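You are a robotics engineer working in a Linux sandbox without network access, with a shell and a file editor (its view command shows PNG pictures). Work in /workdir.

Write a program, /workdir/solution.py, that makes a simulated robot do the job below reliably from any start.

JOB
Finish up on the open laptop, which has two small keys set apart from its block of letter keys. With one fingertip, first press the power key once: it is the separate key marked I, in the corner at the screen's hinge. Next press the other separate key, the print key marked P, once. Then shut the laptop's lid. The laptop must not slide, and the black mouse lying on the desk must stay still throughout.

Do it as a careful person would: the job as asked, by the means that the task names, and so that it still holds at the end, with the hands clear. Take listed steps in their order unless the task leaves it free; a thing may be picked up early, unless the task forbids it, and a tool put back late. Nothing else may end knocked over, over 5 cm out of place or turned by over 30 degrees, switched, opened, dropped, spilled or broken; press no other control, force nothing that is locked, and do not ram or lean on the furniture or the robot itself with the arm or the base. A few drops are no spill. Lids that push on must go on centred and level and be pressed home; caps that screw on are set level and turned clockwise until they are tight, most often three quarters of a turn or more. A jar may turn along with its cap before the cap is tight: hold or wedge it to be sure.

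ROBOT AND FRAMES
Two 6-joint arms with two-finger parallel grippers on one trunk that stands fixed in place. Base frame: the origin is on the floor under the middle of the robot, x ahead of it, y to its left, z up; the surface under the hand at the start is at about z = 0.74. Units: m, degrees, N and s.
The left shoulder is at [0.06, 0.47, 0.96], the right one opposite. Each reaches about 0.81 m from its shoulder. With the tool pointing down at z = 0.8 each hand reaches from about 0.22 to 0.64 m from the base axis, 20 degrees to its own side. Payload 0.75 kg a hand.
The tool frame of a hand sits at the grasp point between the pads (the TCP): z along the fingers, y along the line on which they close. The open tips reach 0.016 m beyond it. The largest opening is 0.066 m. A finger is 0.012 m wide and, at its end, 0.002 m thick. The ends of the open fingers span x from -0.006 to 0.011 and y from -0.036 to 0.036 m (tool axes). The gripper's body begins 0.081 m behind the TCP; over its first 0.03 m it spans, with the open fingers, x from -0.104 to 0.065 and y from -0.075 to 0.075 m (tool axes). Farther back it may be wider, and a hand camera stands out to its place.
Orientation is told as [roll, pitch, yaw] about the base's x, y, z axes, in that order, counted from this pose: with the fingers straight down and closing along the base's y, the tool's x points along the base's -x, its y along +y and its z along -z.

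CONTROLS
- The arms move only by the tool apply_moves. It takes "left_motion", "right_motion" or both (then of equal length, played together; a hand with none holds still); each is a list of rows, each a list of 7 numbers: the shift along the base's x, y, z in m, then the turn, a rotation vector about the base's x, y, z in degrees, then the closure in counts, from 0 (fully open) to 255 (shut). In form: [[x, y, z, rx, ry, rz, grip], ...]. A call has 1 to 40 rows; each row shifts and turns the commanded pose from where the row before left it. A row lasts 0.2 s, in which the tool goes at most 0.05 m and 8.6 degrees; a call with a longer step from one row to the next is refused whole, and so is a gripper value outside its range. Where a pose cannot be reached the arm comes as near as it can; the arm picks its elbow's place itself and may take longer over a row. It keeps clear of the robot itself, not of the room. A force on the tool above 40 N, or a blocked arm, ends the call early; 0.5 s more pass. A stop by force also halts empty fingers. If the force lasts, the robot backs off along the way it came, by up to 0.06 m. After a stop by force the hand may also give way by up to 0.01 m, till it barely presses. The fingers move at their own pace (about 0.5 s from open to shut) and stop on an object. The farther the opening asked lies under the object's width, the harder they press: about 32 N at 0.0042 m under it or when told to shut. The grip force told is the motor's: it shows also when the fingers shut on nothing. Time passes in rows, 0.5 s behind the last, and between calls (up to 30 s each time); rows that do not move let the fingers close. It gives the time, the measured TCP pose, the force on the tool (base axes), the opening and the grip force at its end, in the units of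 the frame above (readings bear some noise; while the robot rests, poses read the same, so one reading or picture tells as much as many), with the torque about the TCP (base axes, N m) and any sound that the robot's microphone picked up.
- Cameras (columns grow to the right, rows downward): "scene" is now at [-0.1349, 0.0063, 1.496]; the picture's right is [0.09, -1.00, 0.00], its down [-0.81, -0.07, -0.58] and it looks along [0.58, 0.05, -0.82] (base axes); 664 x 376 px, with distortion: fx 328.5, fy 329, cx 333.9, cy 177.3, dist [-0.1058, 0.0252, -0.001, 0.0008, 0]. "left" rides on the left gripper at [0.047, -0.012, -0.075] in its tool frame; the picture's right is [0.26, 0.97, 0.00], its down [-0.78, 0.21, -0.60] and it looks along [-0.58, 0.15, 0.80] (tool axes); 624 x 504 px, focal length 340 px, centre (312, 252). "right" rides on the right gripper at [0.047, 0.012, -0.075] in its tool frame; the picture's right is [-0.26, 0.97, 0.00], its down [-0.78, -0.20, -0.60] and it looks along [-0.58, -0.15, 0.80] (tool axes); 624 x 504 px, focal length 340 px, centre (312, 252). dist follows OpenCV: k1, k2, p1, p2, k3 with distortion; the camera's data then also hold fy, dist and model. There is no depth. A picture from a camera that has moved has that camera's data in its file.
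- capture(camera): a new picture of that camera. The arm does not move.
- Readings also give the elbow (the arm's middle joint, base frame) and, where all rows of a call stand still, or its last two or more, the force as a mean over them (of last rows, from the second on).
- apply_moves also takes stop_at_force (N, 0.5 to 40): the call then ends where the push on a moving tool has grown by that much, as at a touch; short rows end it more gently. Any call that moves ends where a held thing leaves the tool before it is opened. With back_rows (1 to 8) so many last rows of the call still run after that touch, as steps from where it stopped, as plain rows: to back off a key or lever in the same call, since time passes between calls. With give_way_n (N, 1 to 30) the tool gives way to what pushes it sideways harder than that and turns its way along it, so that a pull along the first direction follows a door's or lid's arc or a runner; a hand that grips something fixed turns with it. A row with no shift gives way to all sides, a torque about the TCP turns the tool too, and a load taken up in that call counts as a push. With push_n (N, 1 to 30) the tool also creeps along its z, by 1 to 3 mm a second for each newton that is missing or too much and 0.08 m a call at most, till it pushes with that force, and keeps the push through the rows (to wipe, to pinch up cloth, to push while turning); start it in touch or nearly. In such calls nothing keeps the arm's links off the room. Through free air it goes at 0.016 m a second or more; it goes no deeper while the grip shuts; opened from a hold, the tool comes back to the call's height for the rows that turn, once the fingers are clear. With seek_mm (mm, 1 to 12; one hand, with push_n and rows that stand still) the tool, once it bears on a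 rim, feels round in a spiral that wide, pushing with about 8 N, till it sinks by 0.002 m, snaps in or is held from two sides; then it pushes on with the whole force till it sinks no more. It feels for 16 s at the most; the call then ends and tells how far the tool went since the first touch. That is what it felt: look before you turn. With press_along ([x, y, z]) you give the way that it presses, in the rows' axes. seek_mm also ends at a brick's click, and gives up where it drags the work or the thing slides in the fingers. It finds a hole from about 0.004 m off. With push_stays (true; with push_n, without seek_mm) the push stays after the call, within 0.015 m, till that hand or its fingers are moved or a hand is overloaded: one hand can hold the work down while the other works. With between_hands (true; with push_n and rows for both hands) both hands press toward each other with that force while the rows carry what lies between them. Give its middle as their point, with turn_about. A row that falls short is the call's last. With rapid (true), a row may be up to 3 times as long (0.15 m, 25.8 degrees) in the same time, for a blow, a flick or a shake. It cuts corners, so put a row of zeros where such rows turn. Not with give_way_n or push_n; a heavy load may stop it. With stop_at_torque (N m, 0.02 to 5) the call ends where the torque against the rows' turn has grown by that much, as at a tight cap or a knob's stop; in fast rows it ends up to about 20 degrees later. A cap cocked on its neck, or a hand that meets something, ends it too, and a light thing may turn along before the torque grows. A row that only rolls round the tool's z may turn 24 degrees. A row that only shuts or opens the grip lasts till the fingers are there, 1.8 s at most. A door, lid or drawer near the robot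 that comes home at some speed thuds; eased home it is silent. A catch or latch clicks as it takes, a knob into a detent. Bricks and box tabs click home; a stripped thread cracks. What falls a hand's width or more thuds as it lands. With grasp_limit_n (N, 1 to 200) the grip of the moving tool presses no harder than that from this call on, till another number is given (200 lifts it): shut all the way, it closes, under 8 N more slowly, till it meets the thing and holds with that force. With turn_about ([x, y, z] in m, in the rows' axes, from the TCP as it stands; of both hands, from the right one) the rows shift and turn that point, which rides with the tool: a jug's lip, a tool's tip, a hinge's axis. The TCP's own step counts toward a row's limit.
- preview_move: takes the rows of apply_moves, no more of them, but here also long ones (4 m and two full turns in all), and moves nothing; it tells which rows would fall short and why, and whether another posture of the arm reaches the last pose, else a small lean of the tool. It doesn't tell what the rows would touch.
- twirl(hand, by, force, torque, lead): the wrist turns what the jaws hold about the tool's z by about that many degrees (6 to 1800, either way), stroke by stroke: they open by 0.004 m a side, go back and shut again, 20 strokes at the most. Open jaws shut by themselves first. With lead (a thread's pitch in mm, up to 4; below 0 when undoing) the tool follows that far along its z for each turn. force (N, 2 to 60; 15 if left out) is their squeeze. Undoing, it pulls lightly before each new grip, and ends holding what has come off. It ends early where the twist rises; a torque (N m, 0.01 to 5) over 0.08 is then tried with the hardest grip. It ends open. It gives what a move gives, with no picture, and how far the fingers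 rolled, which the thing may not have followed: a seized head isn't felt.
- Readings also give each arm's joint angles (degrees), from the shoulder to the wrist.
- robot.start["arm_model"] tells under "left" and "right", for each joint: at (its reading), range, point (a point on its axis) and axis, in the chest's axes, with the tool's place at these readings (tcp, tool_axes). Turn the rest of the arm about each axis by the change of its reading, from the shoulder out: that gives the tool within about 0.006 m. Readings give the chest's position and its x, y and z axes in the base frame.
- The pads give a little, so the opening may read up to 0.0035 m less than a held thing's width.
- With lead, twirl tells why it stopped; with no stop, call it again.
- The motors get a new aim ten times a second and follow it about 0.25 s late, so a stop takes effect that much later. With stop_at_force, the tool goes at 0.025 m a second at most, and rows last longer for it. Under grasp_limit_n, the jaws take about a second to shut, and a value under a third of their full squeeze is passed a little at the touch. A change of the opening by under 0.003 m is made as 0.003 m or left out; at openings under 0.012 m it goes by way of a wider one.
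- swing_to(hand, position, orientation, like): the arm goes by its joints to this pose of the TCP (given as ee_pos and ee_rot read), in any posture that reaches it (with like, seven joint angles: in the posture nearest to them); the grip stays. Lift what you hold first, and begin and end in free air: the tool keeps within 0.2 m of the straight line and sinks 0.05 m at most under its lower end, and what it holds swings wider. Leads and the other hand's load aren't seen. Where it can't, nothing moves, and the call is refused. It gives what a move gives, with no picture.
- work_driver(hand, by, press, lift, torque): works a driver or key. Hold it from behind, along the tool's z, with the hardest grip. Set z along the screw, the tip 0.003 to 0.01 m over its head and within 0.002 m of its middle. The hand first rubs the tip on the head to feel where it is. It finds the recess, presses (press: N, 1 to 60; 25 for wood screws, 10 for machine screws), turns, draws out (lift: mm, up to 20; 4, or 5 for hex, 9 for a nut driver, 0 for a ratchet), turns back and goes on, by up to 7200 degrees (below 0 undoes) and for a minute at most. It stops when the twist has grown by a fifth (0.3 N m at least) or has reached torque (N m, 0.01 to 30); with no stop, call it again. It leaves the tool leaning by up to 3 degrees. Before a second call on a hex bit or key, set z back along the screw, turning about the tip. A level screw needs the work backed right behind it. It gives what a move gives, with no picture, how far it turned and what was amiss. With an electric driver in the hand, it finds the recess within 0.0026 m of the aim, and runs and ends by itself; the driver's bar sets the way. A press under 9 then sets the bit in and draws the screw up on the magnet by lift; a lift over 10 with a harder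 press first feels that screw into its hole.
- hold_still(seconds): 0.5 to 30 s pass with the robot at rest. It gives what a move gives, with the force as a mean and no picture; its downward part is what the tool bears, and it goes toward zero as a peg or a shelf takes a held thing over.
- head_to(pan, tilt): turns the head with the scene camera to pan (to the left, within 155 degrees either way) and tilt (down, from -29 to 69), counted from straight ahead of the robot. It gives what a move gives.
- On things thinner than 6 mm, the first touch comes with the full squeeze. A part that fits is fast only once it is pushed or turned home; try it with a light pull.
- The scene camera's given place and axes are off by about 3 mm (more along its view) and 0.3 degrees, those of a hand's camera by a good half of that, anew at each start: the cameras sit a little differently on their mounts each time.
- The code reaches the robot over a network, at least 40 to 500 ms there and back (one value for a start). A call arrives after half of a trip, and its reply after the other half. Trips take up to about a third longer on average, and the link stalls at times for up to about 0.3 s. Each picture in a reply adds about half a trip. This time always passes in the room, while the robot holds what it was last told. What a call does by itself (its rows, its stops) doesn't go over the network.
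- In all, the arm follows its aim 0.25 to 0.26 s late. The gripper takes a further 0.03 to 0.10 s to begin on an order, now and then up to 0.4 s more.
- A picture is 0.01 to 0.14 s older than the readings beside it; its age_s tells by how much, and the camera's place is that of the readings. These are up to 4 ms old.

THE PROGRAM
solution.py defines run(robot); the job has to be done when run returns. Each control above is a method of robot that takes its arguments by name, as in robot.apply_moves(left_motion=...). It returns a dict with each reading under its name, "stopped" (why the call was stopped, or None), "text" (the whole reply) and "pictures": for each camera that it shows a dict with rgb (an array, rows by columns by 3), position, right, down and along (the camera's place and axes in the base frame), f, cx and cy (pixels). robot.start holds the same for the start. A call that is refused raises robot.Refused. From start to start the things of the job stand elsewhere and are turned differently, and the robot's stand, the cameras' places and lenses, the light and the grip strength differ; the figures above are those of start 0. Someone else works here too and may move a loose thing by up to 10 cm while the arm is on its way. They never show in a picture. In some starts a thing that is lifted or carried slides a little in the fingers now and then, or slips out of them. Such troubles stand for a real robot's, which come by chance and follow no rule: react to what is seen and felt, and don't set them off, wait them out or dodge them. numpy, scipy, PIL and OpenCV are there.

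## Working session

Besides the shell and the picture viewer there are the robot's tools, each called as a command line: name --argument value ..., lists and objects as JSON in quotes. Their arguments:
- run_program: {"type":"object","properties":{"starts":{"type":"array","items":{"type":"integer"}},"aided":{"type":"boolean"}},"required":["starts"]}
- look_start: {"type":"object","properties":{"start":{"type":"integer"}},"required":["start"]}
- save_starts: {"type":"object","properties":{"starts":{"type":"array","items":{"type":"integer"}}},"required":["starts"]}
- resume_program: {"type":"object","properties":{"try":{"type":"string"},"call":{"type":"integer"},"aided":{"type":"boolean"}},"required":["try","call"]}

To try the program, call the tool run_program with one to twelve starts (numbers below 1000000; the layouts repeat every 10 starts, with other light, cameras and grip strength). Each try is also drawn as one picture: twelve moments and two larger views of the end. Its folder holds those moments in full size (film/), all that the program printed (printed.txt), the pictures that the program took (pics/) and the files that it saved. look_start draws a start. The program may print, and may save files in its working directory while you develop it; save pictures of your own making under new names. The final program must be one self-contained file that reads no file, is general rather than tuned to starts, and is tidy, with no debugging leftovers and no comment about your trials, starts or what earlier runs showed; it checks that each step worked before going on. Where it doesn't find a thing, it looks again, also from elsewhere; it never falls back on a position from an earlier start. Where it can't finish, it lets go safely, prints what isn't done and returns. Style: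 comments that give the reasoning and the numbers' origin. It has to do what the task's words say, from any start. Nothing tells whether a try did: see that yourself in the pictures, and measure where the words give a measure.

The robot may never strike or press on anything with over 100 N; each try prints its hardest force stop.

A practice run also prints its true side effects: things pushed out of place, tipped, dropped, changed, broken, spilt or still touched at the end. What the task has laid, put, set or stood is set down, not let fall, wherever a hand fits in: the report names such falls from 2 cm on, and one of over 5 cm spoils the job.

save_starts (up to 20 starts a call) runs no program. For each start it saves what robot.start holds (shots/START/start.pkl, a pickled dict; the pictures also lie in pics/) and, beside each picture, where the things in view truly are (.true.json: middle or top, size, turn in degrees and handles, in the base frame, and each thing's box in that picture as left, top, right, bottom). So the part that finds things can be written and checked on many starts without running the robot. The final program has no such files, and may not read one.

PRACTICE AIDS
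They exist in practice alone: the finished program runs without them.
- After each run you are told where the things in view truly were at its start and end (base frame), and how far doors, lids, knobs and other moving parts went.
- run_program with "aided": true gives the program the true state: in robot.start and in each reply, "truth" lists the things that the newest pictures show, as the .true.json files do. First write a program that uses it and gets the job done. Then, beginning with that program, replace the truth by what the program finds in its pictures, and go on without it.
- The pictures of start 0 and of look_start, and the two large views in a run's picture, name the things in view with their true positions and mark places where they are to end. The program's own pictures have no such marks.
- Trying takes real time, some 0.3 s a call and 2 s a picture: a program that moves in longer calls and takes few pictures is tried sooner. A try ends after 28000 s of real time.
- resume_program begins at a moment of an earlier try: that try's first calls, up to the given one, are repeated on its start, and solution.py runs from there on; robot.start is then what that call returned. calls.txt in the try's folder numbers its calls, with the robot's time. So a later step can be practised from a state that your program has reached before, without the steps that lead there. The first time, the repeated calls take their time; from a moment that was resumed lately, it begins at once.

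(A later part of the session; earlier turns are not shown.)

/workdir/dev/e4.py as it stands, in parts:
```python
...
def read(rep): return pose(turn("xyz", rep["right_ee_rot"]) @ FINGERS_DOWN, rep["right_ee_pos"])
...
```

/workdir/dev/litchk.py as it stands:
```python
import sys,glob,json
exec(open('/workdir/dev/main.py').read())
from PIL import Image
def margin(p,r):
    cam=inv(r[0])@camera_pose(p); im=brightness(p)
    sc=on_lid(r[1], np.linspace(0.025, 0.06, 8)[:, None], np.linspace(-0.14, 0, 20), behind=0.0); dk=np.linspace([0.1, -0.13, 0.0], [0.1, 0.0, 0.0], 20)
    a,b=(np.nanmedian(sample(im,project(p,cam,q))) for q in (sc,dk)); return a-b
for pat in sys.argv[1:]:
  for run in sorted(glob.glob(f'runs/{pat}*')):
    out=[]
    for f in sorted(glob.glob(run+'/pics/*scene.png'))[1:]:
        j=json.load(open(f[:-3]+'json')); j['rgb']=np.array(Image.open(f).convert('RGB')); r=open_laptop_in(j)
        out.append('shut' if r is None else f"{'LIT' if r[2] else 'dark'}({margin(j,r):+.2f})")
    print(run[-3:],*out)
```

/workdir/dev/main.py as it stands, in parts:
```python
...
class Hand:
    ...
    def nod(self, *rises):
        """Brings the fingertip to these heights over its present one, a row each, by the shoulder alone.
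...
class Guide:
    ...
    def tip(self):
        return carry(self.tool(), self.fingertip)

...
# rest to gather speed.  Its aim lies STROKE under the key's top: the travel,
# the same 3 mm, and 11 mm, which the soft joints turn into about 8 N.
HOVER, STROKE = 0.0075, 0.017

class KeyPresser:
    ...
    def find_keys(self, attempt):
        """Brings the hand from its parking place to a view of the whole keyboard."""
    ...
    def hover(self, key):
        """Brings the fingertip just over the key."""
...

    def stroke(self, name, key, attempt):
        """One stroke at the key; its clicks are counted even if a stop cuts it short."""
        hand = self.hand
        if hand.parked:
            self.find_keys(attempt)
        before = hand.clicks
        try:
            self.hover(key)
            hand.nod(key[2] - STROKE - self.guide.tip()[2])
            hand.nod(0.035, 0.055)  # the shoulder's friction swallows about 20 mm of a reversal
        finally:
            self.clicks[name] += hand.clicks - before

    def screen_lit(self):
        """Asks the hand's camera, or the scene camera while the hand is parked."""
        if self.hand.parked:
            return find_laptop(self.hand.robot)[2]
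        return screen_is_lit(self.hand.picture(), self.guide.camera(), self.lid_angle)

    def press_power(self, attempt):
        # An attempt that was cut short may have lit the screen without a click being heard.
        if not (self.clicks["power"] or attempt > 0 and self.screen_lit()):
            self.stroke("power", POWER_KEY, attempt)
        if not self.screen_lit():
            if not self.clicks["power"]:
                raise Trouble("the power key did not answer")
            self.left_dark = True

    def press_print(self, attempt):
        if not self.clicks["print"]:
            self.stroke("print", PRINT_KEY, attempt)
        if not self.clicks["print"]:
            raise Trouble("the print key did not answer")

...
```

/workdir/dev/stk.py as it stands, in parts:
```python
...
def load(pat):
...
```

View /workdir/runs/055_start103/film.png

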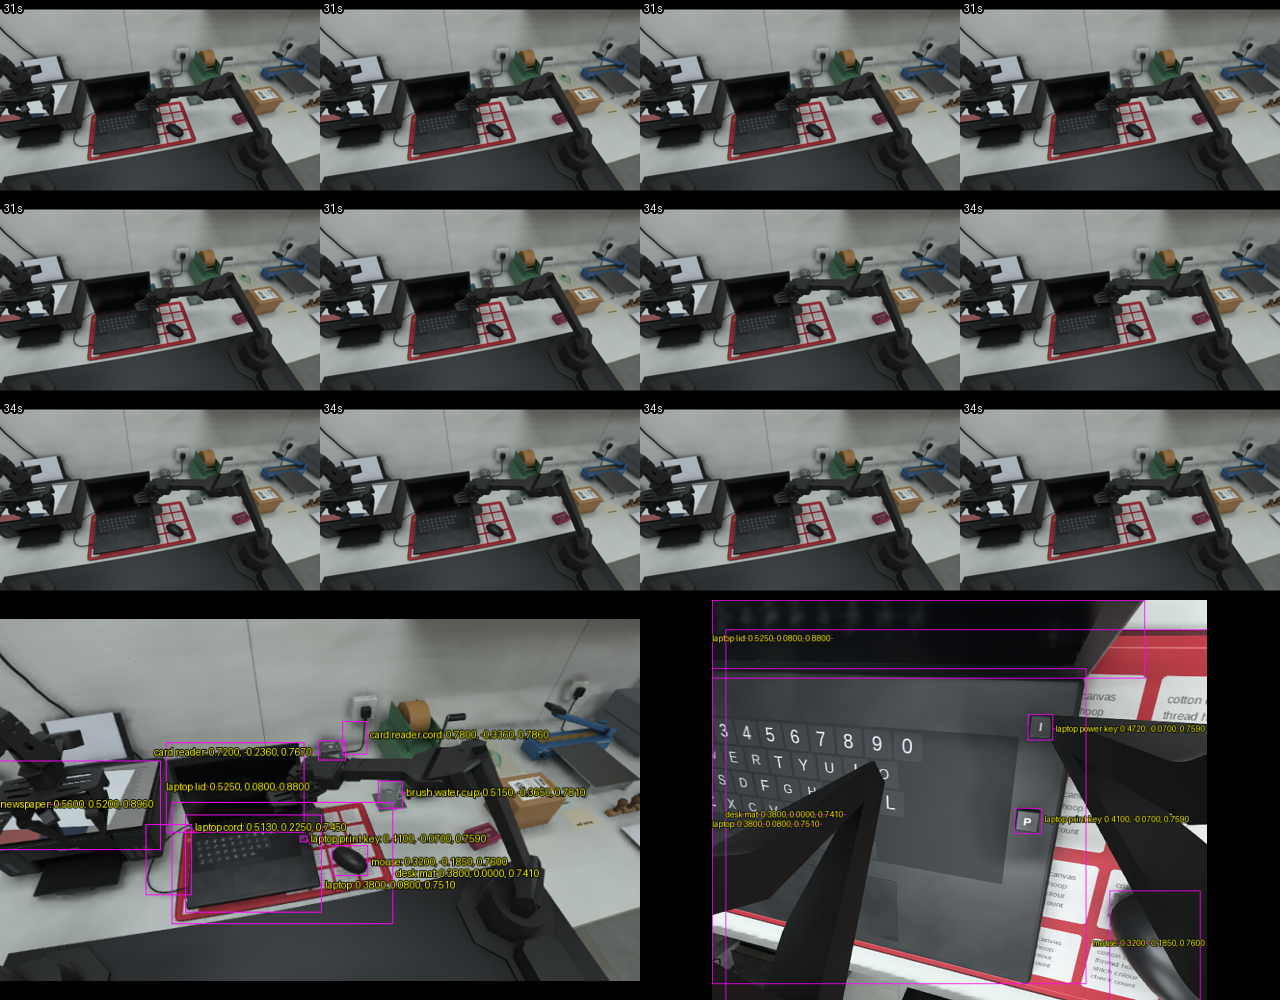

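```bash
cd /workdir; cp dev/final_v1.py solution.py; cat dev/a45.py; python dev/a45.py 2>&1 | tail -30; sed -n 1,60p dev/exp45.py
```

```text
import sys; sys.path.insert(0,'dev')
from stk import *
D=load('045')
X=[l.split() for f in sorted(glob.glob('runs/045*')) for l in open(f+'/notes.txt') if l.startswith('STK')]
for d,r in zip(D,X): d['H'],d['E']=float(r[17]),float(r[18])
def r2(name,E):
    if E: print(f'{str(name):14s}',len(E),*[f"{k} {100*np.mean([d['kind']==k for d in E]):.1f}%" for k in('2F','X','none','mute')],'stops',sum(d['stop']>0 for d in E),'pre',sum(d['pre']>0 for d in E),'p0',np.mean([d['p0'] for d in E],0),'p1',np.mean([d['p1'] for d in E],0))
for s in sorted({d['start'] for d in D}): r2(s,[d for d in D if d['start']==s])
for v in sorted({d['v'] for d in D}): r2(v,[d for d in D if d['v']==v])
for a in range(0,170,34): r2(('k',a),[d for d in D if a<=d['k']<a+34])
G=[d for d in D if d['kind']!='none' and not d['pre']]
for name,fn,ed in (('z',lambda d:d['p0'][2],[-5,4,6,8,10,12,30]),('E',lambda d:d['E'],[13,15,17,19]),('x',lambda d:d['p1'][0],[-20,-4,-2.5,-1,0.5,2,20]),('y',lambda d:d['p1'][1],[-20,-4,-2.5,-1,0.5,2,20])):
    for a,b in zip(ed,ed[1:]): r2((name,a,b),[d for d in (D if name in 'xy' else G) if a<=fn(d)<b])
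37             165 2F 3.6% X 6.1% none 1.8% mute 0.0% stops 7 pre 0 p0 [-1.2 -0.6  7.9] p1 [-2.2 -1.7 -5.3]
one            336 2F 4.8% X 1.8% none 3.6% mute 0.6% stops 15 pre 0 p0 [-0.  -0.1  8. ] p1 [-3.  -2.2 -5.3]
two            351 2F 5.7% X 3.1% none 2.6% mute 1.4% stops 19 pre 1 p0 [-0.4 -0.1  8. ] p1 [-3.1 -2.3 -5.5]
vert           341 2F 4.4% X 6.5% none 4.7% mute 0.9% stops 22 pre 0 p0 [-2.7 -1.8  7.6] p1 [-0.9 -1.1 -5.1]
('k', 0)       272 2F 1.8% X 1.8% none 2.9% mute 1.1% stops 1 pre 0 p0 [-0.7 -0.6  8.2] p1 [-1.7 -2.2 -5.4]
('k', 34)      263 2F 6.1% X 2.7% none 3.0% mute 1.1% stops 5 pre 0 p0 [-1.3 -0.6  7.9] p1 [-2.6 -1.8 -5.4]
('k', 68)      223 2F 4.9% X 2.7% none 5.4% mute 0.9% stops 16 pre 0 p0 [-0.9 -0.7  7.8] p1 [-2.4 -1.8 -5.2]
('k', 102)     164 2F 6.1% X 4.3% none 4.3% mute 0.0% stops 16 pre 0 p0 [-1.1 -0.9  7.4] p1 [-2.7 -1.9 -5.2]
('k', 136)     106 2F 8.5% X 13.2% none 1.9% mute 1.9% stops 18 pre 1 p0 [-1.5 -0.7  8. ] p1 [-2.9 -1.6 -5.1]
('z', -5, 4)   70 2F 2.9% X 11.4% none 0.0% mute 1.4% stops 7 pre 0 p0 [-2.4 -1.4  3.1] p1 [-2.9 -1.9 -5.3]
('z', 4, 6)    163 2F 3.1% X 3.7% none 0.0% mute 0.6% stops 5 pre 0 p0 [-1.7 -1.   5.2] p1 [-2.6 -2.  -5.4]
('z', 6, 8)    301 2F 5.0% X 4.3% none 0.0% mute 0.7% stops 8 pre 0 p0 [-1.2 -0.7  7. ] p1 [-2.2 -1.7 -5.4]
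('z', 8, 10)   244 2F 4.9% X 2.5% none 0.0% mute 0.8% stops 6 pre 0 p0 [-0.9 -0.4  9. ] p1 [-2.2 -1.7 -5.4]
('z', 10, 12)  164 2F 7.9% X 2.4% none 0.0% mute 2.4% stops 10 pre 0 p0 [-0.2 -0.2 10.8] p1 [-2.5 -1.9 -5.4]
('z', 12, 30)  48 2F 8.3% X 2.1% none 0.0% mute 0.0% stops 4 pre 0 p0 [ 0.9  0.2 13. ] p1 [-2.  -2.2 -5.5]
('E', 13, 15)  298 2F 5.4% X 6.0% none 0.0% mute 0.7% stops 14 pre 0 p0 [-1.  -0.6  7.8] p1 [-2.5 -1.8 -5.3]
('E', 15, 17)  365 2F 4.9% X 3.0% none 0.0% mute 0.5% stops 13 pre 0 p0 [-1.1 -0.6  7.8] p1 [-2.4 -1.8 -5.4]
('E', 17, 19)  326 2F 5.2% X 2.8% none 0.0% mute 1.8% stops 13 pre 0 p0 [-1.  -0.6  8. ] p1 [-2.2 -1.8 -5.5]
('x', -20, -4) 299 2F 5.4% X 1.7% none 4.0% mute 1.7% stops 20 pre 0 p0 [-3.  -0.3  8. ] p1 [-5.5 -2.1 -5.4]
('x', -4, -2.5) 183 2F 2.2% X 4.4% none 4.4% mute 1.1% stops 13 pre 0 p0 [-1.7 -0.9  7.4] p1 [-3.3 -2.3 -5.3]
('x', -2.5, -1) 220 2F 4.1% X 5.0% none 0.9% mute 0.9% stops 12 pre 1 p0 [-0.5 -0.5  7.4] p1 [-1.8 -1.7 -5.4]
('x', -1, 0.5) 171 2F 8.8% X 4.7% none 4.1% mute 0.0% stops 7 pre 0 p0 [ 0.4 -0.7  8.2] p1 [-0.3 -1.7 -5.2]
('x', 0.5, 2)  112 2F 4.5% X 6.2% none 5.4% mute 0.9% stops 2 pre 0 p0 [ 1.2 -1.   8.3] p1 [ 1.2 -1.7 -5.2]
('x', 2, 20)   43 2F 4.7% X 0.0% none 4.7% mute 0.0% stops 2 pre 0 p0 [ 0.8 -1.8  8.3] p1 [ 3.  -1.1 -5.4]
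('y', -20, -4) 206 2F 3.4% X 5.3% none 11.2% mute 2.4% stops 9 pre 0 p0 [-0.8 -3.1  7.8] p1 [-2.7 -5.1 -5.4]
('y', -4, -2.5) 213 2F 5.6% X 2.8% none 0.9% mute 0.9% stops 11 pre 0 p0 [-0.8 -1.8  7.9] p1 [-2.5 -3.2 -5.4]
('y', -2.5, -1) 227 2F 4.4% X 2.6% none 2.2% mute 0.9% stops 13 pre 0 p0 [-1.  -0.5  8.1] p1 [-2.4 -1.7 -5.2]
('y', -1, 0.5) 225 2F 4.0% X 5.3% none 1.8% mute 0.4% stops 17 pre 1 p0 [-1.1  0.7  7.5] p1 [-2.1 -0.3 -5.3]
('y', 0.5, 2)  120 2F 6.7% X 3.3% none 0.8% mute 0.0% stops 2 pre 0 p0 [-1.5  1.6  8. ] p1 [-2.2  1.1 -5.3]
('y', 2, 20)   37 2F 13.5% X 0.0% none 5.4% mute 0.0% stops 4 pre 0 p0 [-2.1  2.8  8.4] p1 [-1.9  2.8 -4.9]

COUNT = 170
def run(robot):
    hands = left, hand = Hand(robot, "left"), Hand(robot, "right")
    park_all(robot, hands)
    rng = np.random.default_rng(int(robot.start['right_ee_pos'][0] * 1e4))
    def T(n, k='now', d=np.nan): return {t['name']: t for t in robot.last.get('truth', [])}.get(n, {}).get(k, d)
    P = KeyPresser(hand); G = None; troubles = 0
    lit = 0
    for k in range(COUNT):
        if troubles > 12: break
        if k % 17 == 0: G = None
        H, E = rng.uniform(0.005, 0.012), rng.uniform(0.013, 0.019)
        sn = rng.choice(['one', 'two', 'vert'])
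        key = POWER_KEY + [rng.uniform(-0.0055, 0.001), rng.uniform(-0.004, 0.002), 0]
        try:
            if G is None:
                hand.park(); P.find_keys(0); G = P.guide
                G.steer(POWER_KEY + [-0.04, 0, 0.14], PRESS_TURN, FIRST_SIGHT)
                lit = int(screen_is_lit(G.steer(POWER_KEY + [-0.012, 0, 0.075], PRESS_TURN), G.camera(), T('laptop lid', d=104)))
            bottom = key - KEY_TRAVEL * UP
            cA = hand.clicks
            for above in (0.027, 0.010, 0.0):
                slant = G.laptop[:3, :3].T @ hand.nod_direction()
                back = slant * (H + 0.003) * [1, 1, 0] if sn == 'vert' else 0
                hand.move(G.aim_for(bottom + slant * 0.021 + UP * above - back), step=0.02)
            hand.nod(*np.linspace(0, key[2] + H - G.tip()[2], 4)[1:])
            robot.log[:] = []
            l0, c0, p0, stop = T('laptop lid'), hand.clicks, (G.tip() - POWER_KEY) * 1e3, 0
            d = key[2] - E - G.tip()[2]
            try:
                if sn == 'one': hand.nod(d)
                elif sn == 'two': hand.nod(d + 0.002, d - 0.002)
                else: hand.move(shifted(hand.aim, UP * d), step=0.049)
            except Trouble: stop = 1
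            c1, p1 = hand.clicks, (G.tip() - POWER_KEY) * 1e3
            try:
                hand.nod(0.035, 0.055)
                hand.move(G.aim_for(POWER_KEY + [-0.012, 0, 0.075], PRESS_TURN if k % 4 == 0 else None))
            except Trouble: stop = 2; hand.nod(0.035, 0.055)
            now = int(screen_is_lit(G.look(), G.camera(), T('laptop lid', d=104)))
            note('STK', sn, int(now != lit), c1 - c0, hand.clicks - c1, stop, l0, T('laptop lid'), *p0, *p1, 0, k, c0 - cA, H * 1e3, E * 1e3)
            lit = now
            if stop: note('RES stop'); G = None
        except (Trouble, robot.Refused) as e:
            note('RES trouble', sn, str(e)[:100]); G = None; troubles += 1
    hand.park()
```

```bash
cd /workdir; python - <<'EOF'
p='dev/main.py'; s=open(p).read()
old=s[s.index("    def stroke(self, name, key, attempt):"):s.index("    def screen_lit(self):")]
new='''    def strike(self, key):
        """Down on the key and off it again."""
        try:
            self.hand.nod(key[2] - STROKE - self.guide.tip()[2])
        finally:
            # Also after a stop by force: in a straight move the tip could dip on the key
            # once more.  The shoulder's friction swallows about 20 mm of a reversal.
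            self.hand.nod(0.035, 0.055)

    def press(self, name, key, attempt):
        """One stroke at the key; its clicks are counted even if a stop cuts it short."""
        if self.hand.parked:
            self.find_keys(attempt)
        before = self.hand.clicks
        try:
            self.hover(key)
            self.strike(key)
        finally:
            self.clicks[name] += self.hand.clicks - before

'''
s=s.replace(old,new)
s=s.replace('self.stroke("power"','self.press("power"').replace('self.stroke("print"','self.press("print"')
s=s.replace('''# the same 3 mm, and 11 mm, which the soft joints turn into about 8 N.
HOVER, STROKE = 0.0075, 0.017''','''# the same 3 mm, and 10 mm, which the soft joints turn into about 7 N.
HOVER, STROKE = 0.007, 0.016''')
open(p,'w').write(s)
EOF
python -c "import ast;ast.parse(open('/workdir/dev/main.py').read())"; python -m pyflakes dev/main.py 2>/dev/null; cp dev/main.py solution.py; cp dev/main.py dev/final_v2.py; sed -n 478,590p solution.py
```

```text
# ---------------------------------------------------------------- the keys

# The hand is turned round, so that its slim side faces the screen, leans away
# from the screen by 25 degrees, and is rolled so that the idle finger passes
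# 14 mm (66 mm x sin 12) above the letter keys.
PRESS_TURN = turn("xyz", [12, -25, 12]) @ turn("z", 180) @ FINGERS_DOWN
KEY_TRAVEL = 0.003
# A key that dwells at its switching point may bounce and count twice.  So the
# stroke begins HOVER over the key: 3 mm for error in the tip's height, and the
# rest to gather speed.  Its aim lies STROKE under the key's top: the travel,
# the same 3 mm, and 10 mm, which the soft joints turn into about 7 N.
HOVER, STROKE = 0.007, 0.016


class KeyPresser:
    """Presses keys with one open finger of the right hand.  A key that has answered is never pressed again."""

    def __init__(self, hand):
        self.hand = hand
        self.guide = self.lid_angle = None
        self.clicks = {"power": 0, "print": 0}
        self.left_dark = False

    def find_keys(self, attempt):
        """Brings the hand from its parking place to a view of the whole keyboard."""
        hand = self.hand
        laptop, self.lid_angle, _ = find_laptop(hand.robot)
        self.guide = Guide(hand, laptop, FINGERTIP)
        pictures = [hand.picture()]
        for yaw in (45, 90, 135):
            hand.move(hand.park_pose(yaw))
            pictures.append(hand.picture())
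        hand.move(laptop @ placed(PRESS_TURN, FINGERTIP, POWER_KEY + [-0.07, 0, 0.27] + elsewhere(attempt)))
        self.guide.mount = fit_mount(pictures + [hand.picture()], hand.mount)
        self.guide.look(FIRST_SIGHT)

    def hover(self, key):
        """Brings the fingertip just over the key."""
        hand, guide = self.hand, self.guide
        # The upper places lie back from the screen.  The last steps all go down,
        # so that the joints' slack is taken up before the stroke.
        guide.steer(key + [-0.04, 0, 0.14], PRESS_TURN, FIRST_SIGHT)
        bottom, offset = key - KEY_TRAVEL * UP, np.zeros(3)
        for _ in range(4):
            guide.steer(key + [-0.012, 0, 0.075], PRESS_TURN)
            # A nod runs aslant, so it sets out beside the key, from 21 mm over the end of its travel.
            for above in (0.027, 0.010, 0.0):
                slant = guide.laptop[:3, :3].T @ hand.nod_direction()
                guide.steer(bottom + slant * 0.021 + UP * above - offset)
            hand.nod(*np.linspace(0, key[2] + HOVER - guide.tip()[2], 6)[1:])
            guide.look()
            gap = guide.tip() - bottom
            miss = gap - slant * gap[2]
            # Within a quarter of the key's width, with a run-up that is neither too short nor a blow.
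            if norm(miss) < 0.0035 and HOVER / 1.5 < gap[2] - KEY_TRAVEL < HOVER * 1.5:
                return
            offset += miss / 2  # the other half is chance
            hand.nod(0.035, 0.055)
        raise Trouble("the fingertip does not come to rest over the key")

    def strike(self, key):
        """Down on the key and off it again."""
        try:
            self.hand.nod(key[2] - STROKE - self.guide.tip()[2])
        finally:
            # Also after a stop by force: in a straight move the tip could dip on the key
            # once more.  The shoulder's friction swallows about 20 mm of a reversal.
            self.hand.nod(0.035, 0.055)

    def press(self, name, key, attempt):
        """One stroke at the key; its clicks are counted even if a stop cuts it short."""
        if self.hand.parked:
            self.find_keys(attempt)
        before = self.hand.clicks
        try:
            self.hover(key)
            self.strike(key)
        finally:
            self.clicks[name] += self.hand.clicks - before

    def screen_lit(self):
        """Asks the hand's camera, or the scene camera while the hand is parked."""
        if self.hand.parked:
            return find_laptop(self.hand.robot)[2]
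        return screen_is_lit(self.hand.picture(), self.guide.camera(), self.lid_angle)

    def press_power(self, attempt):
        # An attempt that was cut short may have lit the screen without a click being heard.
        if not (self.clicks["power"] or attempt > 0 and self.screen_lit()):
            self.press("power", POWER_KEY, attempt)
        if not self.screen_lit():
            if not self.clicks["power"]:
                raise Trouble("the power key did not answer")
            self.left_dark = True

    def press_print(self, attempt):
        if not self.clicks["print"]:
            self.press("print", PRINT_KEY, attempt)
        if not self.clicks["print"]:
            raise Trouble("the print key did not answer")

    def faults(self):
        """What shows that a key may have counted more than once."""
        faults = [f"the {name} key clicked {count} times in its one stroke"
                  for name, count in self.clicks.items() if count > 1]
        if self.left_dark:
            faults.append("the screen stayed dark although the power key clicked")
        return faults


# ---------------------------------------------------------------- the lid

# The lid's edge rides between the open fingers, and only the far fingertip bears
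```

run_program --starts '[120,121,122,123,124,125,126,127,128,129]'

```text
start 120: the program ran to its end; ended at 97 s after 65 calls; force stops 0; side effects: none; picture: runs/056_start120/film.png
truly, at the start (base frame, m): laptop power key middle [0.472, -0.07, 0.759], slid to -0.0 (shut 0.0, open 0.003); laptop print key middle [0.41, -0.07, 0.759], slid to -0.0 (shut 0.0, open 0.003); laptop lid middle [0.524, 0.08, 0.88], turned to 100.2 degrees (shut 0.0, open 105.0); mouse middle [0.397, -0.207, 0.76], turned 130.0 degrees; laptop middle [0.38, 0.08, 0.751], turned -90.0 degrees; desk mat middle [0.38, 0.0, 0.741], turned -90.0 degrees; laptop cord middle [0.513, 0.225, 0.745]
truly, at the end (base frame, m): laptop lid middle [0.379, 0.08, 0.767], turned to -0.0 degrees (shut 0.0, open 105.0); mouse middle [0.397, -0.208, 0.76], turned 130.0 degrees; newspaper middle [0.56, 0.52, 0.896], its own corners [[0.436, 0.712, 0.896], [0.429, 0.332, 0.896], [0.684, 0.328, 0.897], [0.691, 0.708, 0.897]], 100% lying open; brush water cup middle [0.515, -0.365, 0.781], turned 0.0 degrees
truly, parts that move: laptop power key slides from 0 (shut) to 3 (open) mm: -0 at the start, -0 to 3 on the way, -0 at the end; laptop print key slides from 0 (shut) to 3 (open) mm: -0 at the start, -0 to 3 on the way, -0 at the end; laptop lid turns from 0 (shut) to 105 (open) degrees: 100.2 at the start, -0 to 101.5 on the way, -0 at the end; card reader one key slides from 0 (shut) to 3 (open) mm: -0 at the start, -0 to -0 on the way, -0 at the end; card reader two key slides from 0 (shut) to 3 (open) mm: -0 at the start, -0 to -0 on the way, -0 at the end; scanner lid turns from 0 (shut) to 70 (open) degrees: -0 at the start, -0 to -0 on the way, -0 at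 the end; printer output tray slides from 0 (shut) to 85 (open) mm: 75 at the start, 75 to 75 on the way, 75 at the end
Each key was pressed once and the lid is shut.

start 121: the program ran to its end; ended at 92 s after 66 calls; force stops 0; side effects: none; picture: runs/056_start121/film.png
truly, at the start (base frame, m): laptop power key middle [0.472, -0.07, 0.759], slid to -0.0 (shut 0.0, open 0.003); laptop print key middle [0.41, -0.07, 0.759], slid to -0.0 (shut 0.0, open 0.003); laptop lid middle [0.524, 0.08, 0.88], turned to 100.2 degrees (shut 0.0, open 105.0); mouse middle [0.467, -0.17, 0.76], turned 19.0 degrees; laptop middle [0.38, 0.08, 0.751], turned -90.0 degrees; desk mat middle [0.38, 0.0, 0.741], turned -90.0 degrees; laptop cord middle [0.513, 0.225, 0.745]
truly, at the end (base frame, m): laptop lid middle [0.38, 0.08, 0.767], turned to -0.0 degrees (shut 0.0, open 105.0); mouse middle [0.47, -0.169, 0.76], turned 19.0 degrees; brush water cup middle [0.515, -0.365, 0.781], turned 0.0 degrees; newspaper middle [0.56, 0.52, 0.896], its own corners [[0.436, 0.712, 0.896], [0.429, 0.332, 0.896], [0.684, 0.328, 0.897], [0.691, 0.708, 0.897]], 100% lying open; laptop middle [0.38, 0.08, 0.751], turned -90.0 degrees
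truly, parts that move: laptop power key slides from 0 (shut) to 3 (open) mm: -0 at the start, -0 to 3 on the way, -0 at the end; laptop print key slides from 0 (shut) to 3 (open) mm: -0 at the start, -0 to 3 on the way, -0 at the end; laptop lid turns from 0 (shut) to 105 (open) degrees: 100.2 at the start, -0 to 100.8 on the way, -0 at the end; scanner lid turns from 0 (shut) to 70 (open) degrees: -0 at the start, -0 to -0 on the way, -0 at the end; printer output tray slides from 0 (shut) to 85 (open) mm: 75 at the start, 75 to 75 on the way, 75 at the end
Not as asked, and not to be undone by more presses: the power key clicked 2 times in its one stroke; the screen stayed dark although the power key clicked.

start 122: the program ran to its end; ended at 93 s after 64 calls; force stops 1, the hardest at 40 N; side effects: none; picture: runs/056_start122/film.png
truly, at the start (base frame, m): laptop power key middle [0.472, -0.12, 0.759], slid to -0.0 (shut 0.0, open 0.003); laptop print key middle [0.41, -0.12, 0.759], slid to -0.0 (shut 0.0, open 0.003); laptop lid middle [0.524, 0.03, 0.88], turned to 100.2 degrees (shut 0.0, open 105.0); mouse middle [0.464, -0.258, 0.76], turned -166.0 degrees; desk mat middle [0.38, -0.05, 0.741], turned -90.0 degrees; laptop middle [0.38, 0.03, 0.751], turned -90.0 degrees; pattern sheet middle [0.46, -0.065, 0.74], its own corners [[0.562, -0.143, 0.74], [0.568, 0.005, 0.74], [0.358, 0.013, 0.74], [0.352, -0.135, 0.74]], 100% lying open
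truly, at the end (base frame, m): laptop lid middle [0.379, 0.03, 0.767], turned to -0.0 degrees (shut 0.0, open 105.0); mouse middle [0.466, -0.258, 0.76], turned -165.0 degrees; newspaper middle [0.56, 0.47, 0.896], its own corners [[0.436, 0.662, 0.896], [0.429, 0.282, 0.896], [0.684, 0.278, 0.897], [0.691, 0.658, 0.897]], 100% lying open; scanner lid middle [0.574, 0.474, 0.89], turned to -0.0 degrees (shut 0.0, open 70.0); sheet of paper middle [0.57, 0.505, 0.897], its own corners [[0.484, 0.665, 0.897], [0.448, 0.37, 0.897], [0.656, 0.345, 0.896], [0.692, 0.64, 0.896]], 100% lying open; printer output tray middle [0.42, 0.505, 0.761], slid to 0.075 (shut 0.0, open 0.085)
truly, parts that move: laptop power key slides from 0 (shut) to 3 (open) mm: -0 at the start, -0 to 3 on the way, -0 at the end; laptop print key slides from 0 (shut) to 3 (open) mm: -0 at the start, -0 to 3 on the way, -0 at the end; laptop lid turns from 0 (shut) to 105 (open) degrees: 100.2 at the start, -0 to 100.8 on the way, -0 at the end; scanner lid turns from 0 (shut) to 70 (open) degrees: -0 at the start, -0 to -0 on the way, -0 at the end; printer output tray slides from 0 (shut) to 85 (open) mm: 75 at the start, 75 to 75 on the way, 75 at the end
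While trying to press the print key: the right arm fell short (stopped in row 1 (right hand): the force on the tool passed its limit at 40 N (the readings are from after the stop); the commanded pose is now the measured one).
Each key was pressed once and the lid is shut.

start 123: the program ran to its end; ended at 87 s after 66 calls; force stops 0; side effects: none; picture: runs/056_start123/film.png
truly, at the start (base frame, m): laptop power key middle [0.472, -0.07, 0.759], slid to -0.0 (shut 0.0, open 0.003); laptop print key middle [0.41, -0.07, 0.759], slid to -0.0 (shut 0.0, open 0.003); laptop lid middle [0.524, 0.08, 0.88], turned to 100.1 degrees (shut 0.0, open 105.0); mouse middle [0.319, -0.184, 0.76], turned 131.0 degrees; laptop middle [0.38, 0.08, 0.751], turned -90.0 degrees; desk mat middle [0.38, 0.0, 0.741], turned -90.0 degrees; laptop cord middle [0.513, 0.225, 0.745]
truly, at the end (base frame, m): laptop lid middle [0.38, 0.079, 0.767], turned to -0.0 degrees (shut 0.0, open 105.0); mouse middle [0.32, -0.184, 0.76], turned 134.0 degrees; newspaper middle [0.56, 0.52, 0.896], its own corners [[0.436, 0.712, 0.896], [0.429, 0.332, 0.896], [0.684, 0.328, 0.897], [0.691, 0.708, 0.897]], 100% lying open; brush water cup middle [0.515, -0.365, 0.781], turned 0.0 degrees; gift box lid middle [0.31, -0.59, 0.764], turned -82.0 degrees
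truly, parts that move: laptop power key slides from 0 (shut) to 3 (open) mm: -0 at the start, -0 to 3 on the way, -0 at the end; laptop print key slides from 0 (shut) to 3 (open) mm: -0 at the start, -0 to 3 on the way, -0 at the end; laptop lid turns from 0 (shut) to 105 (open) degrees: 100.1 at the start, -0 to 101 on the way, -0 at the end; card reader seven key slides from 0 (shut) to 3 (open) mm: -0 at the start, -0 to -0 on the way, -0 at the end; card reader eight key slides from 0 (shut) to 3 (open) mm: -0 at the start, -0 to -0 on the way, -0 at the end; card reader four key slides from 0 (shut) to 3 (open) mm: -0 at the start, -0 to -0 on the way, -0 at the end; card reader five key slides from 0 (shut) to 3 (open) mm: -0 at the start, -0 to -0 on the way, -0 at the end; card reader one key slides from 0 (shut) to 3 (open) mm: -0 at the start, -0 to -0 on the way, -0 at the end
Each key was pressed once and the lid is shut.

start 124: the program ran to its end; ended at 88 s after 66 calls; force stops 0; side effects: none; picture: runs/056_start124/film.png
truly, at the start (base frame, m): laptop power key middle [0.522, -0.07, 0.759], slid to -0.0 (shut 0.0, open 0.003); laptop print key middle [0.46, -0.07, 0.759], slid to -0.0 (shut 0.0, open 0.003); laptop lid middle [0.574, 0.08, 0.88], turned to 100.2 degrees (shut 0.0, open 105.0); mouse middle [0.501, -0.194, 0.76], turned 63.0 degrees; laptop middle [0.43, 0.08, 0.751], turned -90.0 degrees; desk mat middle [0.43, 0.0, 0.741], turned -90.0 degrees
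truly, at the end (base frame, m): laptop lid middle [0.43, 0.08, 0.767], turned to -0.0 degrees (shut 0.0, open 105.0); mouse middle [0.503, -0.194, 0.76], turned 64.0 degrees
truly, parts that move: laptop power key slides from 0 (shut) to 3 (open) mm: -0 at the start, -0 to 3 on the way, -0 at the end; laptop print key slides from 0 (shut) to 3 (open) mm: -0 at the start, -0 to 3 on the way, -0 at the end; laptop lid turns from 0 (shut) to 105 (open) degrees: 100.2 at the start, -0 to 101 on the way, -0 at the end; scanner lid turns from 0 (shut) to 70 (open) degrees: -0 at the start, -0 to -0 on the way, -0 at the end; printer output tray slides from 0 (shut) to 85 (open) mm: 75 at the start, 75 to 75 on the way, 75 at the end
Each key was pressed once and the lid is shut.

start 125: the program ran to its end; ended at 84 s after 65 calls; force stops 0; side effects: none; picture: runs/056_start125/film.png
truly, at the start (base frame, m): laptop power key middle [0.472, -0.07, 0.759], slid to -0.0 (shut 0.0, open 0.003); laptop print key middle [0.41, -0.07, 0.759], slid to -0.0 (shut 0.0, open 0.003); laptop lid middle [0.524, 0.08, 0.88], turned to 100.1 degrees (shut 0.0, open 105.0); mouse middle [0.334, -0.213, 0.76], turned 178.0 degrees; laptop middle [0.38, 0.08, 0.751], turned -90.0 degrees; desk mat middle [0.38, 0.0, 0.741], turned -90.0 degrees; laptop cord middle [0.513, 0.225, 0.745]
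truly, at the end (base frame, m): laptop lid middle [0.38, 0.08, 0.767], turned to -0.0 degrees (shut 0.0, open 105.0); mouse middle [0.335, -0.215, 0.76], turned 177.0 degrees; brush water cup middle [0.515, -0.365, 0.781], turned 0.0 degrees; newspaper middle [0.56, 0.52, 0.896], its own corners [[0.436, 0.712, 0.896], [0.429, 0.332, 0.896], [0.684, 0.328, 0.897], [0.691, 0.708, 0.897]], 100% lying open; laptop middle [0.38, 0.08, 0.751], turned -90.0 degrees
truly, parts that move: laptop power key slides from 0 (shut) to 3 (open) mm: -0 at the start, -0 to 3 on the way, -0 at the end; laptop print key slides from 0 (shut) to 3 (open) mm: -0 at the start, -0 to 3 on the way, -0 at the end; laptop lid turns from 0 (shut) to 105 (open) degrees: 100.1 at the start, -0 to 100.8 on the way, -0 at the end; scanner lid turns from 0 (shut) to 70 (open) degrees: -0 at the start, -0 to -0 on the way, -0 at the end; printer output tray slides from 0 (shut) to 85 (open) mm: 75 at the start, 75 to 75 on the way, 75 at the end
Each key was pressed once and the lid is shut.

start 126: the program ran to its end; ended at 90 s after 67 calls; force stops 1, the hardest at 40 N; side effects: none; picture: runs/056_start126/film.png
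truly, at the start (base frame, m): laptop power key middle [0.472, -0.12, 0.759], slid to -0.0 (shut 0.0, open 0.003); laptop print key middle [0.41, -0.12, 0.759], slid to -0.0 (shut 0.0, open 0.003); laptop lid middle [0.524, 0.03, 0.88], turned to 100.1 degrees (shut 0.0, open 105.0); mouse middle [0.351, -0.281, 0.76], turned 107.0 degrees; laptop middle [0.38, 0.03, 0.751], turned -90.0 degrees; desk mat middle [0.38, -0.05, 0.741], turned -90.0 degrees; pattern sheet middle [0.46, -0.065, 0.74], its own corners [[0.562, -0.143, 0.74], [0.568, 0.005, 0.74], [0.358, 0.013, 0.74], [0.352, -0.135, 0.74]], 100% lying open; laptop cord middle [0.513, 0.175, 0.745]
truly, at the end (base frame, m): laptop lid middle [0.379, 0.03, 0.767], turned to -0.0 degrees (shut 0.0, open 105.0); mouse middle [0.352, -0.281, 0.76], turned 106.0 degrees; newspaper middle [0.56, 0.47, 0.896], its own corners [[0.436, 0.662, 0.896], [0.429, 0.282, 0.896], [0.684, 0.278, 0.897], [0.691, 0.658, 0.897]], 100% lying open; scanner lid middle [0.574, 0.474, 0.89], turned to -0.0 degrees (shut 0.0, open 70.0); sheet of paper middle [0.57, 0.505, 0.897], its own corners [[0.484, 0.665, 0.897], [0.448, 0.37, 0.897], [0.656, 0.345, 0.896], [0.692, 0.64, 0.896]], 100% lying open; printer output tray middle [0.42, 0.505, 0.761], slid to 0.075 (shut 0.0, open 0.085); brush water cup middle [0.515, -0.415, 0.781], turned 0.0 degrees
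truly, parts that move: laptop power key slides from 0 (shut) to 3 (open) mm: -0 at the start, -0 to 3 on the way, -0 at the end; laptop print key slides from 0 (shut) to 3 (open) mm: -0 at the start, -0 to 3 on the way, -0 at the end; laptop lid turns from 0 (shut) to 105 (open) degrees: 100.1 at the start, -0 to 101.1 on the way, -0 at the end; scanner lid turns from 0 (shut) to 70 (open) degrees: -0 at the start, -0 to -0 on the way, -0 at the end; printer output tray slides from 0 (shut) to 85 (open) mm: 75 at the start, 75 to 75 on the way, 75 at the end; card reader cancel key slides from 0 (shut) to 3 (open) mm: -0 at the start, -0 to -0 on the way, -0 at the end; card reader zero key slides from 0 (shut) to 3 (open) mm: -0 at the start, -0 to -0 on the way, -0 at the end; card reader eight key slides from 0 (shut) to 3 (open) mm: -0 at the start, -0 to -0 on the way, -0 at the end
While trying to press the print key: the right arm fell short (stopped in row 1 (right hand): the force on the tool passed its limit at 40 N (the readings are from after the stop); the commanded pose is now the measured one).
Each key was pressed once and the lid is shut.

start 127: the program ran to its end; ended at 89 s after 64 calls; force stops 0; side effects: none; picture: runs/056_start127/film.png
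truly, at the start (base frame, m): laptop power key middle [0.472, -0.07, 0.759], slid to -0.0 (shut 0.0, open 0.003); laptop print key middle [0.41, -0.07, 0.759], slid to -0.0 (shut 0.0, open 0.003); laptop lid middle [0.524, 0.08, 0.88], turned to 100.1 degrees (shut 0.0, open 105.0); mouse middle [0.327, -0.163, 0.76], turned 81.0 degrees; desk mat middle [0.38, 0.0, 0.741], turned -90.0 degrees; laptop middle [0.38, 0.08, 0.751], turned -90.0 degrees
truly, at the end (base frame, m): laptop lid middle [0.379, 0.08, 0.767], turned to -0.0 degrees (shut 0.0, open 105.0); mouse middle [0.327, -0.163, 0.76], turned 81.0 degrees; newspaper middle [0.56, 0.52, 0.896], its own corners [[0.436, 0.712, 0.896], [0.429, 0.332, 0.896], [0.684, 0.328, 0.897], [0.691, 0.708, 0.897]], 100% lying open; brush water cup middle [0.515, -0.365, 0.781], turned 0.0 degrees; laptop middle [0.379, 0.08, 0.751], turned -90.0 degrees
truly, parts that move: laptop power key slides from 0 (shut) to 3 (open) mm: -0 at the start, -0 to 3 on the way, -0 at the end; laptop print key slides from 0 (shut) to 3 (open) mm: -0 at the start, -0 to 3 on the way, -0 at the end; laptop lid turns from 0 (shut) to 105 (open) degrees: 100.1 at the start, -0 to 101 on the way, -0 at the end; card reader one key slides from 0 (shut) to 3 (open) mm: -0 at the start, -0 to -0 on the way, -0 at the end; card reader two key slides from 0 (shut) to 3 (open) mm: -0 at the start, -0 to -0 on the way, -0 at the end; card reader three key slides from 0 (shut) to 3 (open) mm: -0 at the start, -0 to -0 on the way, -0 at the end; scanner lid turns from 0 (shut) to 70 (open) degrees: -0 at the start, -0 to -0 on the way, -0 at the end; printer output tray slides from 0 (shut) to 85 (open) mm: 75 at the start, 75 to 75 on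 the way, 75 at the end
Each key was pressed once and the lid is shut.

start 128: the program ran to its end; ended at 112 s after 75 calls; force stops 0; side effects: none; picture: runs/056_start128/film.png
truly, at the start (base frame, m): laptop power key middle [0.472, -0.02, 0.759], slid to -0.0 (shut 0.0, open 0.003); laptop print key middle [0.41, -0.02, 0.759], slid to -0.0 (shut 0.0, open 0.003); laptop lid middle [0.524, 0.13, 0.88], turned to 100.2 degrees (shut 0.0, open 105.0); mouse middle [0.335, -0.16, 0.76], turned -152.0 degrees; laptop middle [0.38, 0.13, 0.751], turned -90.0 degrees; desk mat middle [0.38, 0.05, 0.741], turned -90.0 degrees; pattern sheet middle [0.46, 0.035, 0.74], its own corners [[0.562, -0.043, 0.74], [0.568, 0.105, 0.74], [0.358, 0.113, 0.74], [0.352, -0.035, 0.74]], 100% lying open
truly, at the end (base frame, m): laptop lid middle [0.379, 0.13, 0.767], turned to -0.0 degrees (shut 0.0, open 105.0); mouse middle [0.337, -0.16, 0.76], turned -152.0 degrees; gift box lid middle [0.31, -0.54, 0.764], turned -82.0 degrees; laptop middle [0.379, 0.13, 0.751], turned -90.0 degrees; brush water cup middle [0.515, -0.315, 0.781], turned 0.0 degrees; gift box middle [0.31, -0.54, 0.754], turned -82.0 degrees
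truly, parts that move: laptop power key slides from 0 (shut) to 3 (open) mm: -0 at the start, -0 to 3 on the way, -0 at the end; laptop print key slides from 0 (shut) to 3 (open) mm: -0 at the start, -0 to 3 on the way, -0 at the end; laptop lid turns from 0 (shut) to 105 (open) degrees: 100.2 at the start, -0 to 100.5 on the way, -0 at the end; scanner lid turns from 0 (shut) to 70 (open) degrees: -0 at the start, -0 to -0 on the way, -0 at the end; printer output tray slides from 0 (shut) to 85 (open) mm: 75 at the start, 75 to 75 on the way, 75 at the end
Each key was pressed once and the lid is shut.

start 129: the program ran to its end; ended at 100 s after 65 calls; force stops 0; side effects: none; picture: runs/056_start129/film.png
truly, at the start (base frame, m): laptop power key middle [0.472, -0.07, 0.759], slid to -0.0 (shut 0.0, open 0.003); laptop print key middle [0.41, -0.07, 0.759], slid to -0.0 (shut 0.0, open 0.003); laptop lid middle [0.524, 0.08, 0.88], turned to 100.2 degrees (shut 0.0, open 105.0); mouse middle [0.482, -0.222, 0.76], turned -8.0 degrees; laptop middle [0.38, 0.08, 0.751], turned -90.0 degrees; desk mat middle [0.38, 0.0, 0.741], turned -90.0 degrees; laptop cord middle [0.513, 0.225, 0.745]
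truly, at the end (base frame, m): laptop lid middle [0.379, 0.08, 0.767], turned to -0.0 degrees (shut 0.0, open 105.0); mouse middle [0.481, -0.222, 0.76], turned -8.0 degrees; newspaper middle [0.56, 0.52, 0.896], its own corners [[0.436, 0.712, 0.896], [0.429, 0.332, 0.896], [0.684, 0.328, 0.897], [0.691, 0.708, 0.897]], 100% lying open; brush water cup middle [0.515, -0.365, 0.781], turned 0.0 degrees; laptop middle [0.379, 0.08, 0.751], turned -90.0 degrees
truly, parts that move: laptop power key slides from 0 (shut) to 3 (open) mm: -0 at the start, -0 to 3 on the way, -0 at the end; laptop print key slides from 0 (shut) to 3 (open) mm: -0 at the start, -0 to 3 on the way, -0 at the end; laptop lid turns from 0 (shut) to 105 (open) degrees: 100.2 at the start, -0 to 101.3 on the way, -0 at the end; scanner lid turns from 0 (shut) to 70 (open) degrees: -0 at the start, -0 to -0 on the way, -0 at the end; printer output tray slides from 0 (shut) to 85 (open) mm: 75 at the start, 75 to 75 on the way, 75 at the end
Each key was pressed once and the lid is shut.
```

```bash
cd /workdir; python dev/litchk.py 056; cat dev/stk.py | head -40; ls runs | sed 's/_start.*//' | uniq -c | tr '\n' ';'
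```

```text
120 dark(-0.85) LIT(+1.17) shut
121 dark(-0.83) dark(-0.82) shut
122 dark(-0.85) LIT(+1.22) shut
123 dark(-0.81) LIT(+1.13) shut
124 dark(-0.80) LIT(+1.19) shut
125 dark(-0.78) LIT(+1.20) shut
126 dark(-0.81) LIT(+1.23) shut
127 dark(-0.85) LIT(+1.22) shut
128 dark(-0.85) LIT(+1.23) shut
129 dark(-0.88) LIT(+1.21) shut
import sys,glob,numpy as np
np.set_printoptions(precision=1,suppress=True,linewidth=200)
def load(pat):
    D=[]
    for f in sorted(glob.glob(f'runs/{pat}*')):
        for l in open(f+'/notes.txt'):
            r=l.split()
            if not r or r[0]!='STK': continue
            flip,c,u,stop=map(int,r[2:6])
            D.append(dict(v=r[1],start=int(f.split('start')[1]),flip=flip,c=c+u,stop=stop,dl=float(r[7])-float(r[6]),p0=np.array(r[8:11],float),p1=np.array(r[11:14],float),n=int(r[14]),k=int(r[15]),pre=int(r[16]),
              kind='good' if c+u==1 and flip else 'none' if c+u==0 and not flip else 'mute' if c+u==0 else '2F' if flip else 'X'))
    return D
def row(name,E):
    if E: print(f'{str(name):12s}',len(E),*[f"{k} {sum(d['kind']==k for d in E)}" for k in('2F','X','none','mute')],'stops',sum(d['stop']>0 for d in E),'pre',sum(d['pre']>0 for d in E),'n',round(np.mean([d['n'] for d in E]),2),'p0',np.mean([d['p0'] for d in E],0),np.std([d['p0'] for d in E],0),'p1',np.mean([d['p1'] for d in E],0),np.std([d['p1'] for d in E],0))
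if __name__=='__main__':
    D=sum((load(p) for p in sys.argv[1:]),[])
    for v in sorted({d['v'] for d in D}): row(v,[d for d in D if d['v']==v])
    for s in sorted({d['start'] for d in D}): row(s,[d for d in D if d['start']==s])
    for k in range(8): row(('k',k),[d for d in D if d['k']%8==k])
    for a,b in zip([0,3,4,5,6,7,8,10],[3,4,5,6,7,8,10,30]): row(('z',a),[d for d in D if a<=d['p0'][2]<b])
      1 002;      1 003;      1 004;      3 006;      2 007;      1 008;      1 009;      1 010;      2 011;      2 012;      3 013;      2 014;      2 015;      2 016;      1 017;      1 018;      1 019;      1 020;      6 021;      3 022;      3 023;     12 024;      6 025;      4 026;      4 027;     12 028;      6 029;      6 030;     12 031;     10 032;      3 033;     12 034;      8 035;     10 036;     11 037;      4 038;      8 039;      3 040;     10 041;      8 042;      8 043;     12 044;      8 045;      2 046;     10 047;      2 048;      6 049;     10 050;      1 051;      1 052;      1 053;      1 054;      1 055;     10 056;
```

View /workdir/runs/056_start122/film.png

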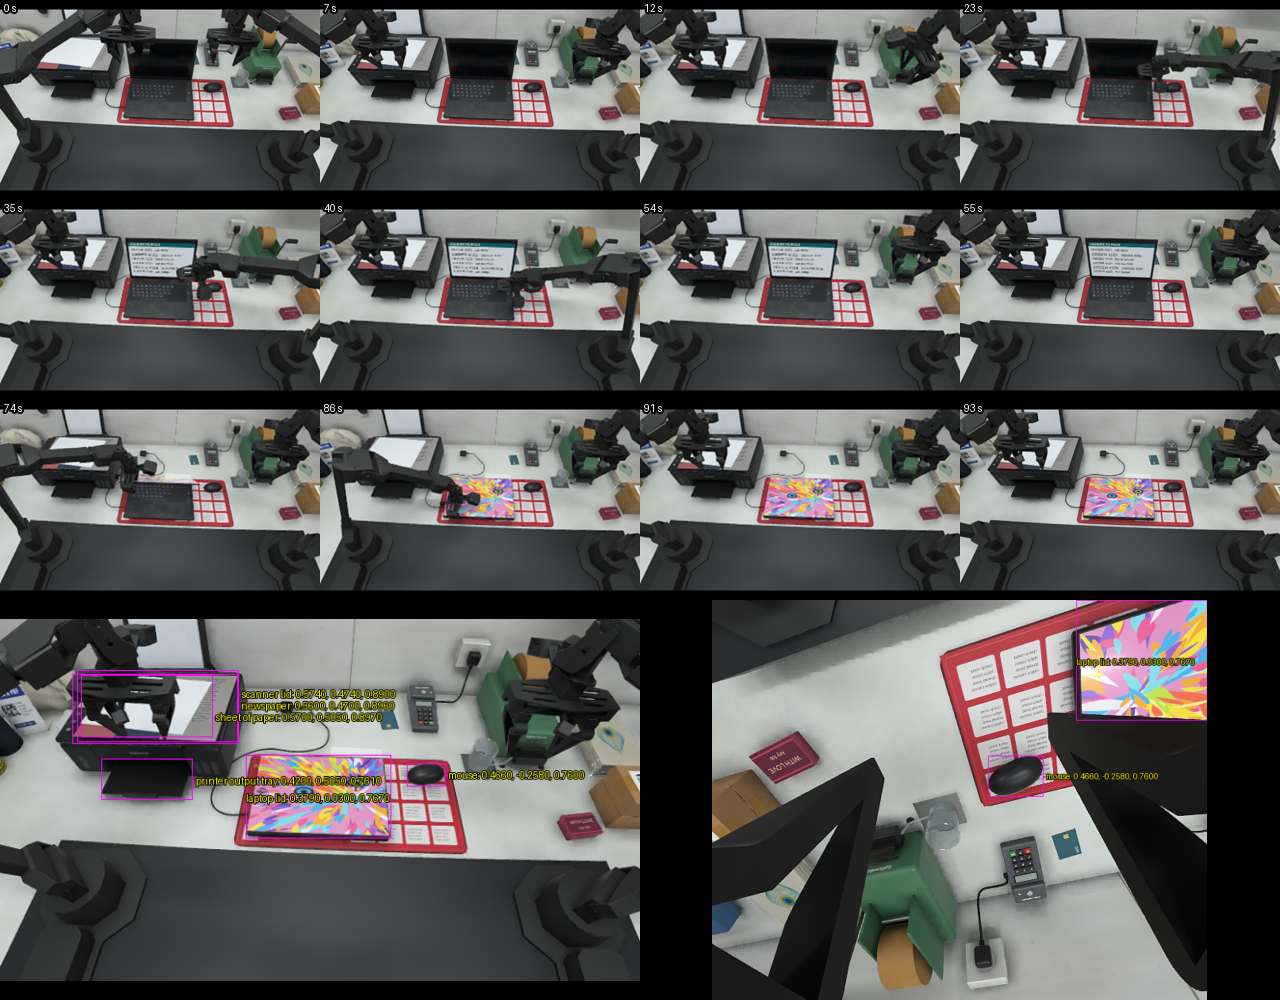

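```bash
cd /workdir; python - <<'EOF'
import sys; sys.path.insert(0,'dev')
from stk import *
import collections
for pat in ['034','035','036','037','038','039','040','042','044','045']:
    try: D=load(pat)
    except Exception as e: print(pat,'skip',repr(e)[:50]); continue
    if not D: continue
    t=collections.Counter((d['stop']>0,min(d['c'],2),d['flip']) for d in D)
    print(pat,len(D),'| no stop: 1click lit',t[False,1,1],'1click dark',t[False,1,0],'2 lit',t[False,2,1],'2 dark',t[False,2,0],'0 lit',t[False,0,1],'| stop: 1 lit',t[True,1,1],'1 dark',t[True,1,0],'2 lit',t[True,2,1],'2 dark',t[True,2,0],'0',t[True,0,0],t[True,0,1])
    for v in sorted({d['v'] for d in D}):
        E=[d for d in D if d['v']==v]
        print('     ',v,len(E),*[f"{k} {sum(d['kind']==k for d in E)}" for k in('2F','X','none','mute')],'stops',sum(d['stop']>0 for d in E))
EOF
```

```text
044 654 | no stop: 1click lit 595 1click dark 5 2 lit 33 2 dark 14 0 lit 0 | stop: 1 lit 7 1 dark 0 2 lit 0 2 dark 0 0 0 0
      h55e16L 166 2F 4 X 5 none 0 mute 0 stops 2
      h55e16N 162 2F 6 X 8 none 0 mute 0 stops 0
      h75e16L 165 2F 8 X 4 none 0 mute 0 stops 1
      h75e20L 161 2F 15 X 2 none 0 mute 0 stops 4
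045 1028 | no stop: 1click lit 857 1click dark 16 2 lit 49 2 dark 21 0 lit 7 | stop: 1 lit 34 1 dark 2 2 lit 2 2 dark 0 0 15 3
      one 336 2F 16 X 6 none 12 mute 2 stops 15
      two 351 2F 20 X 11 none 9 mute 5 stops 19
      vert 341 2F 15 X 22 none 16 mute 3 stops 22
```

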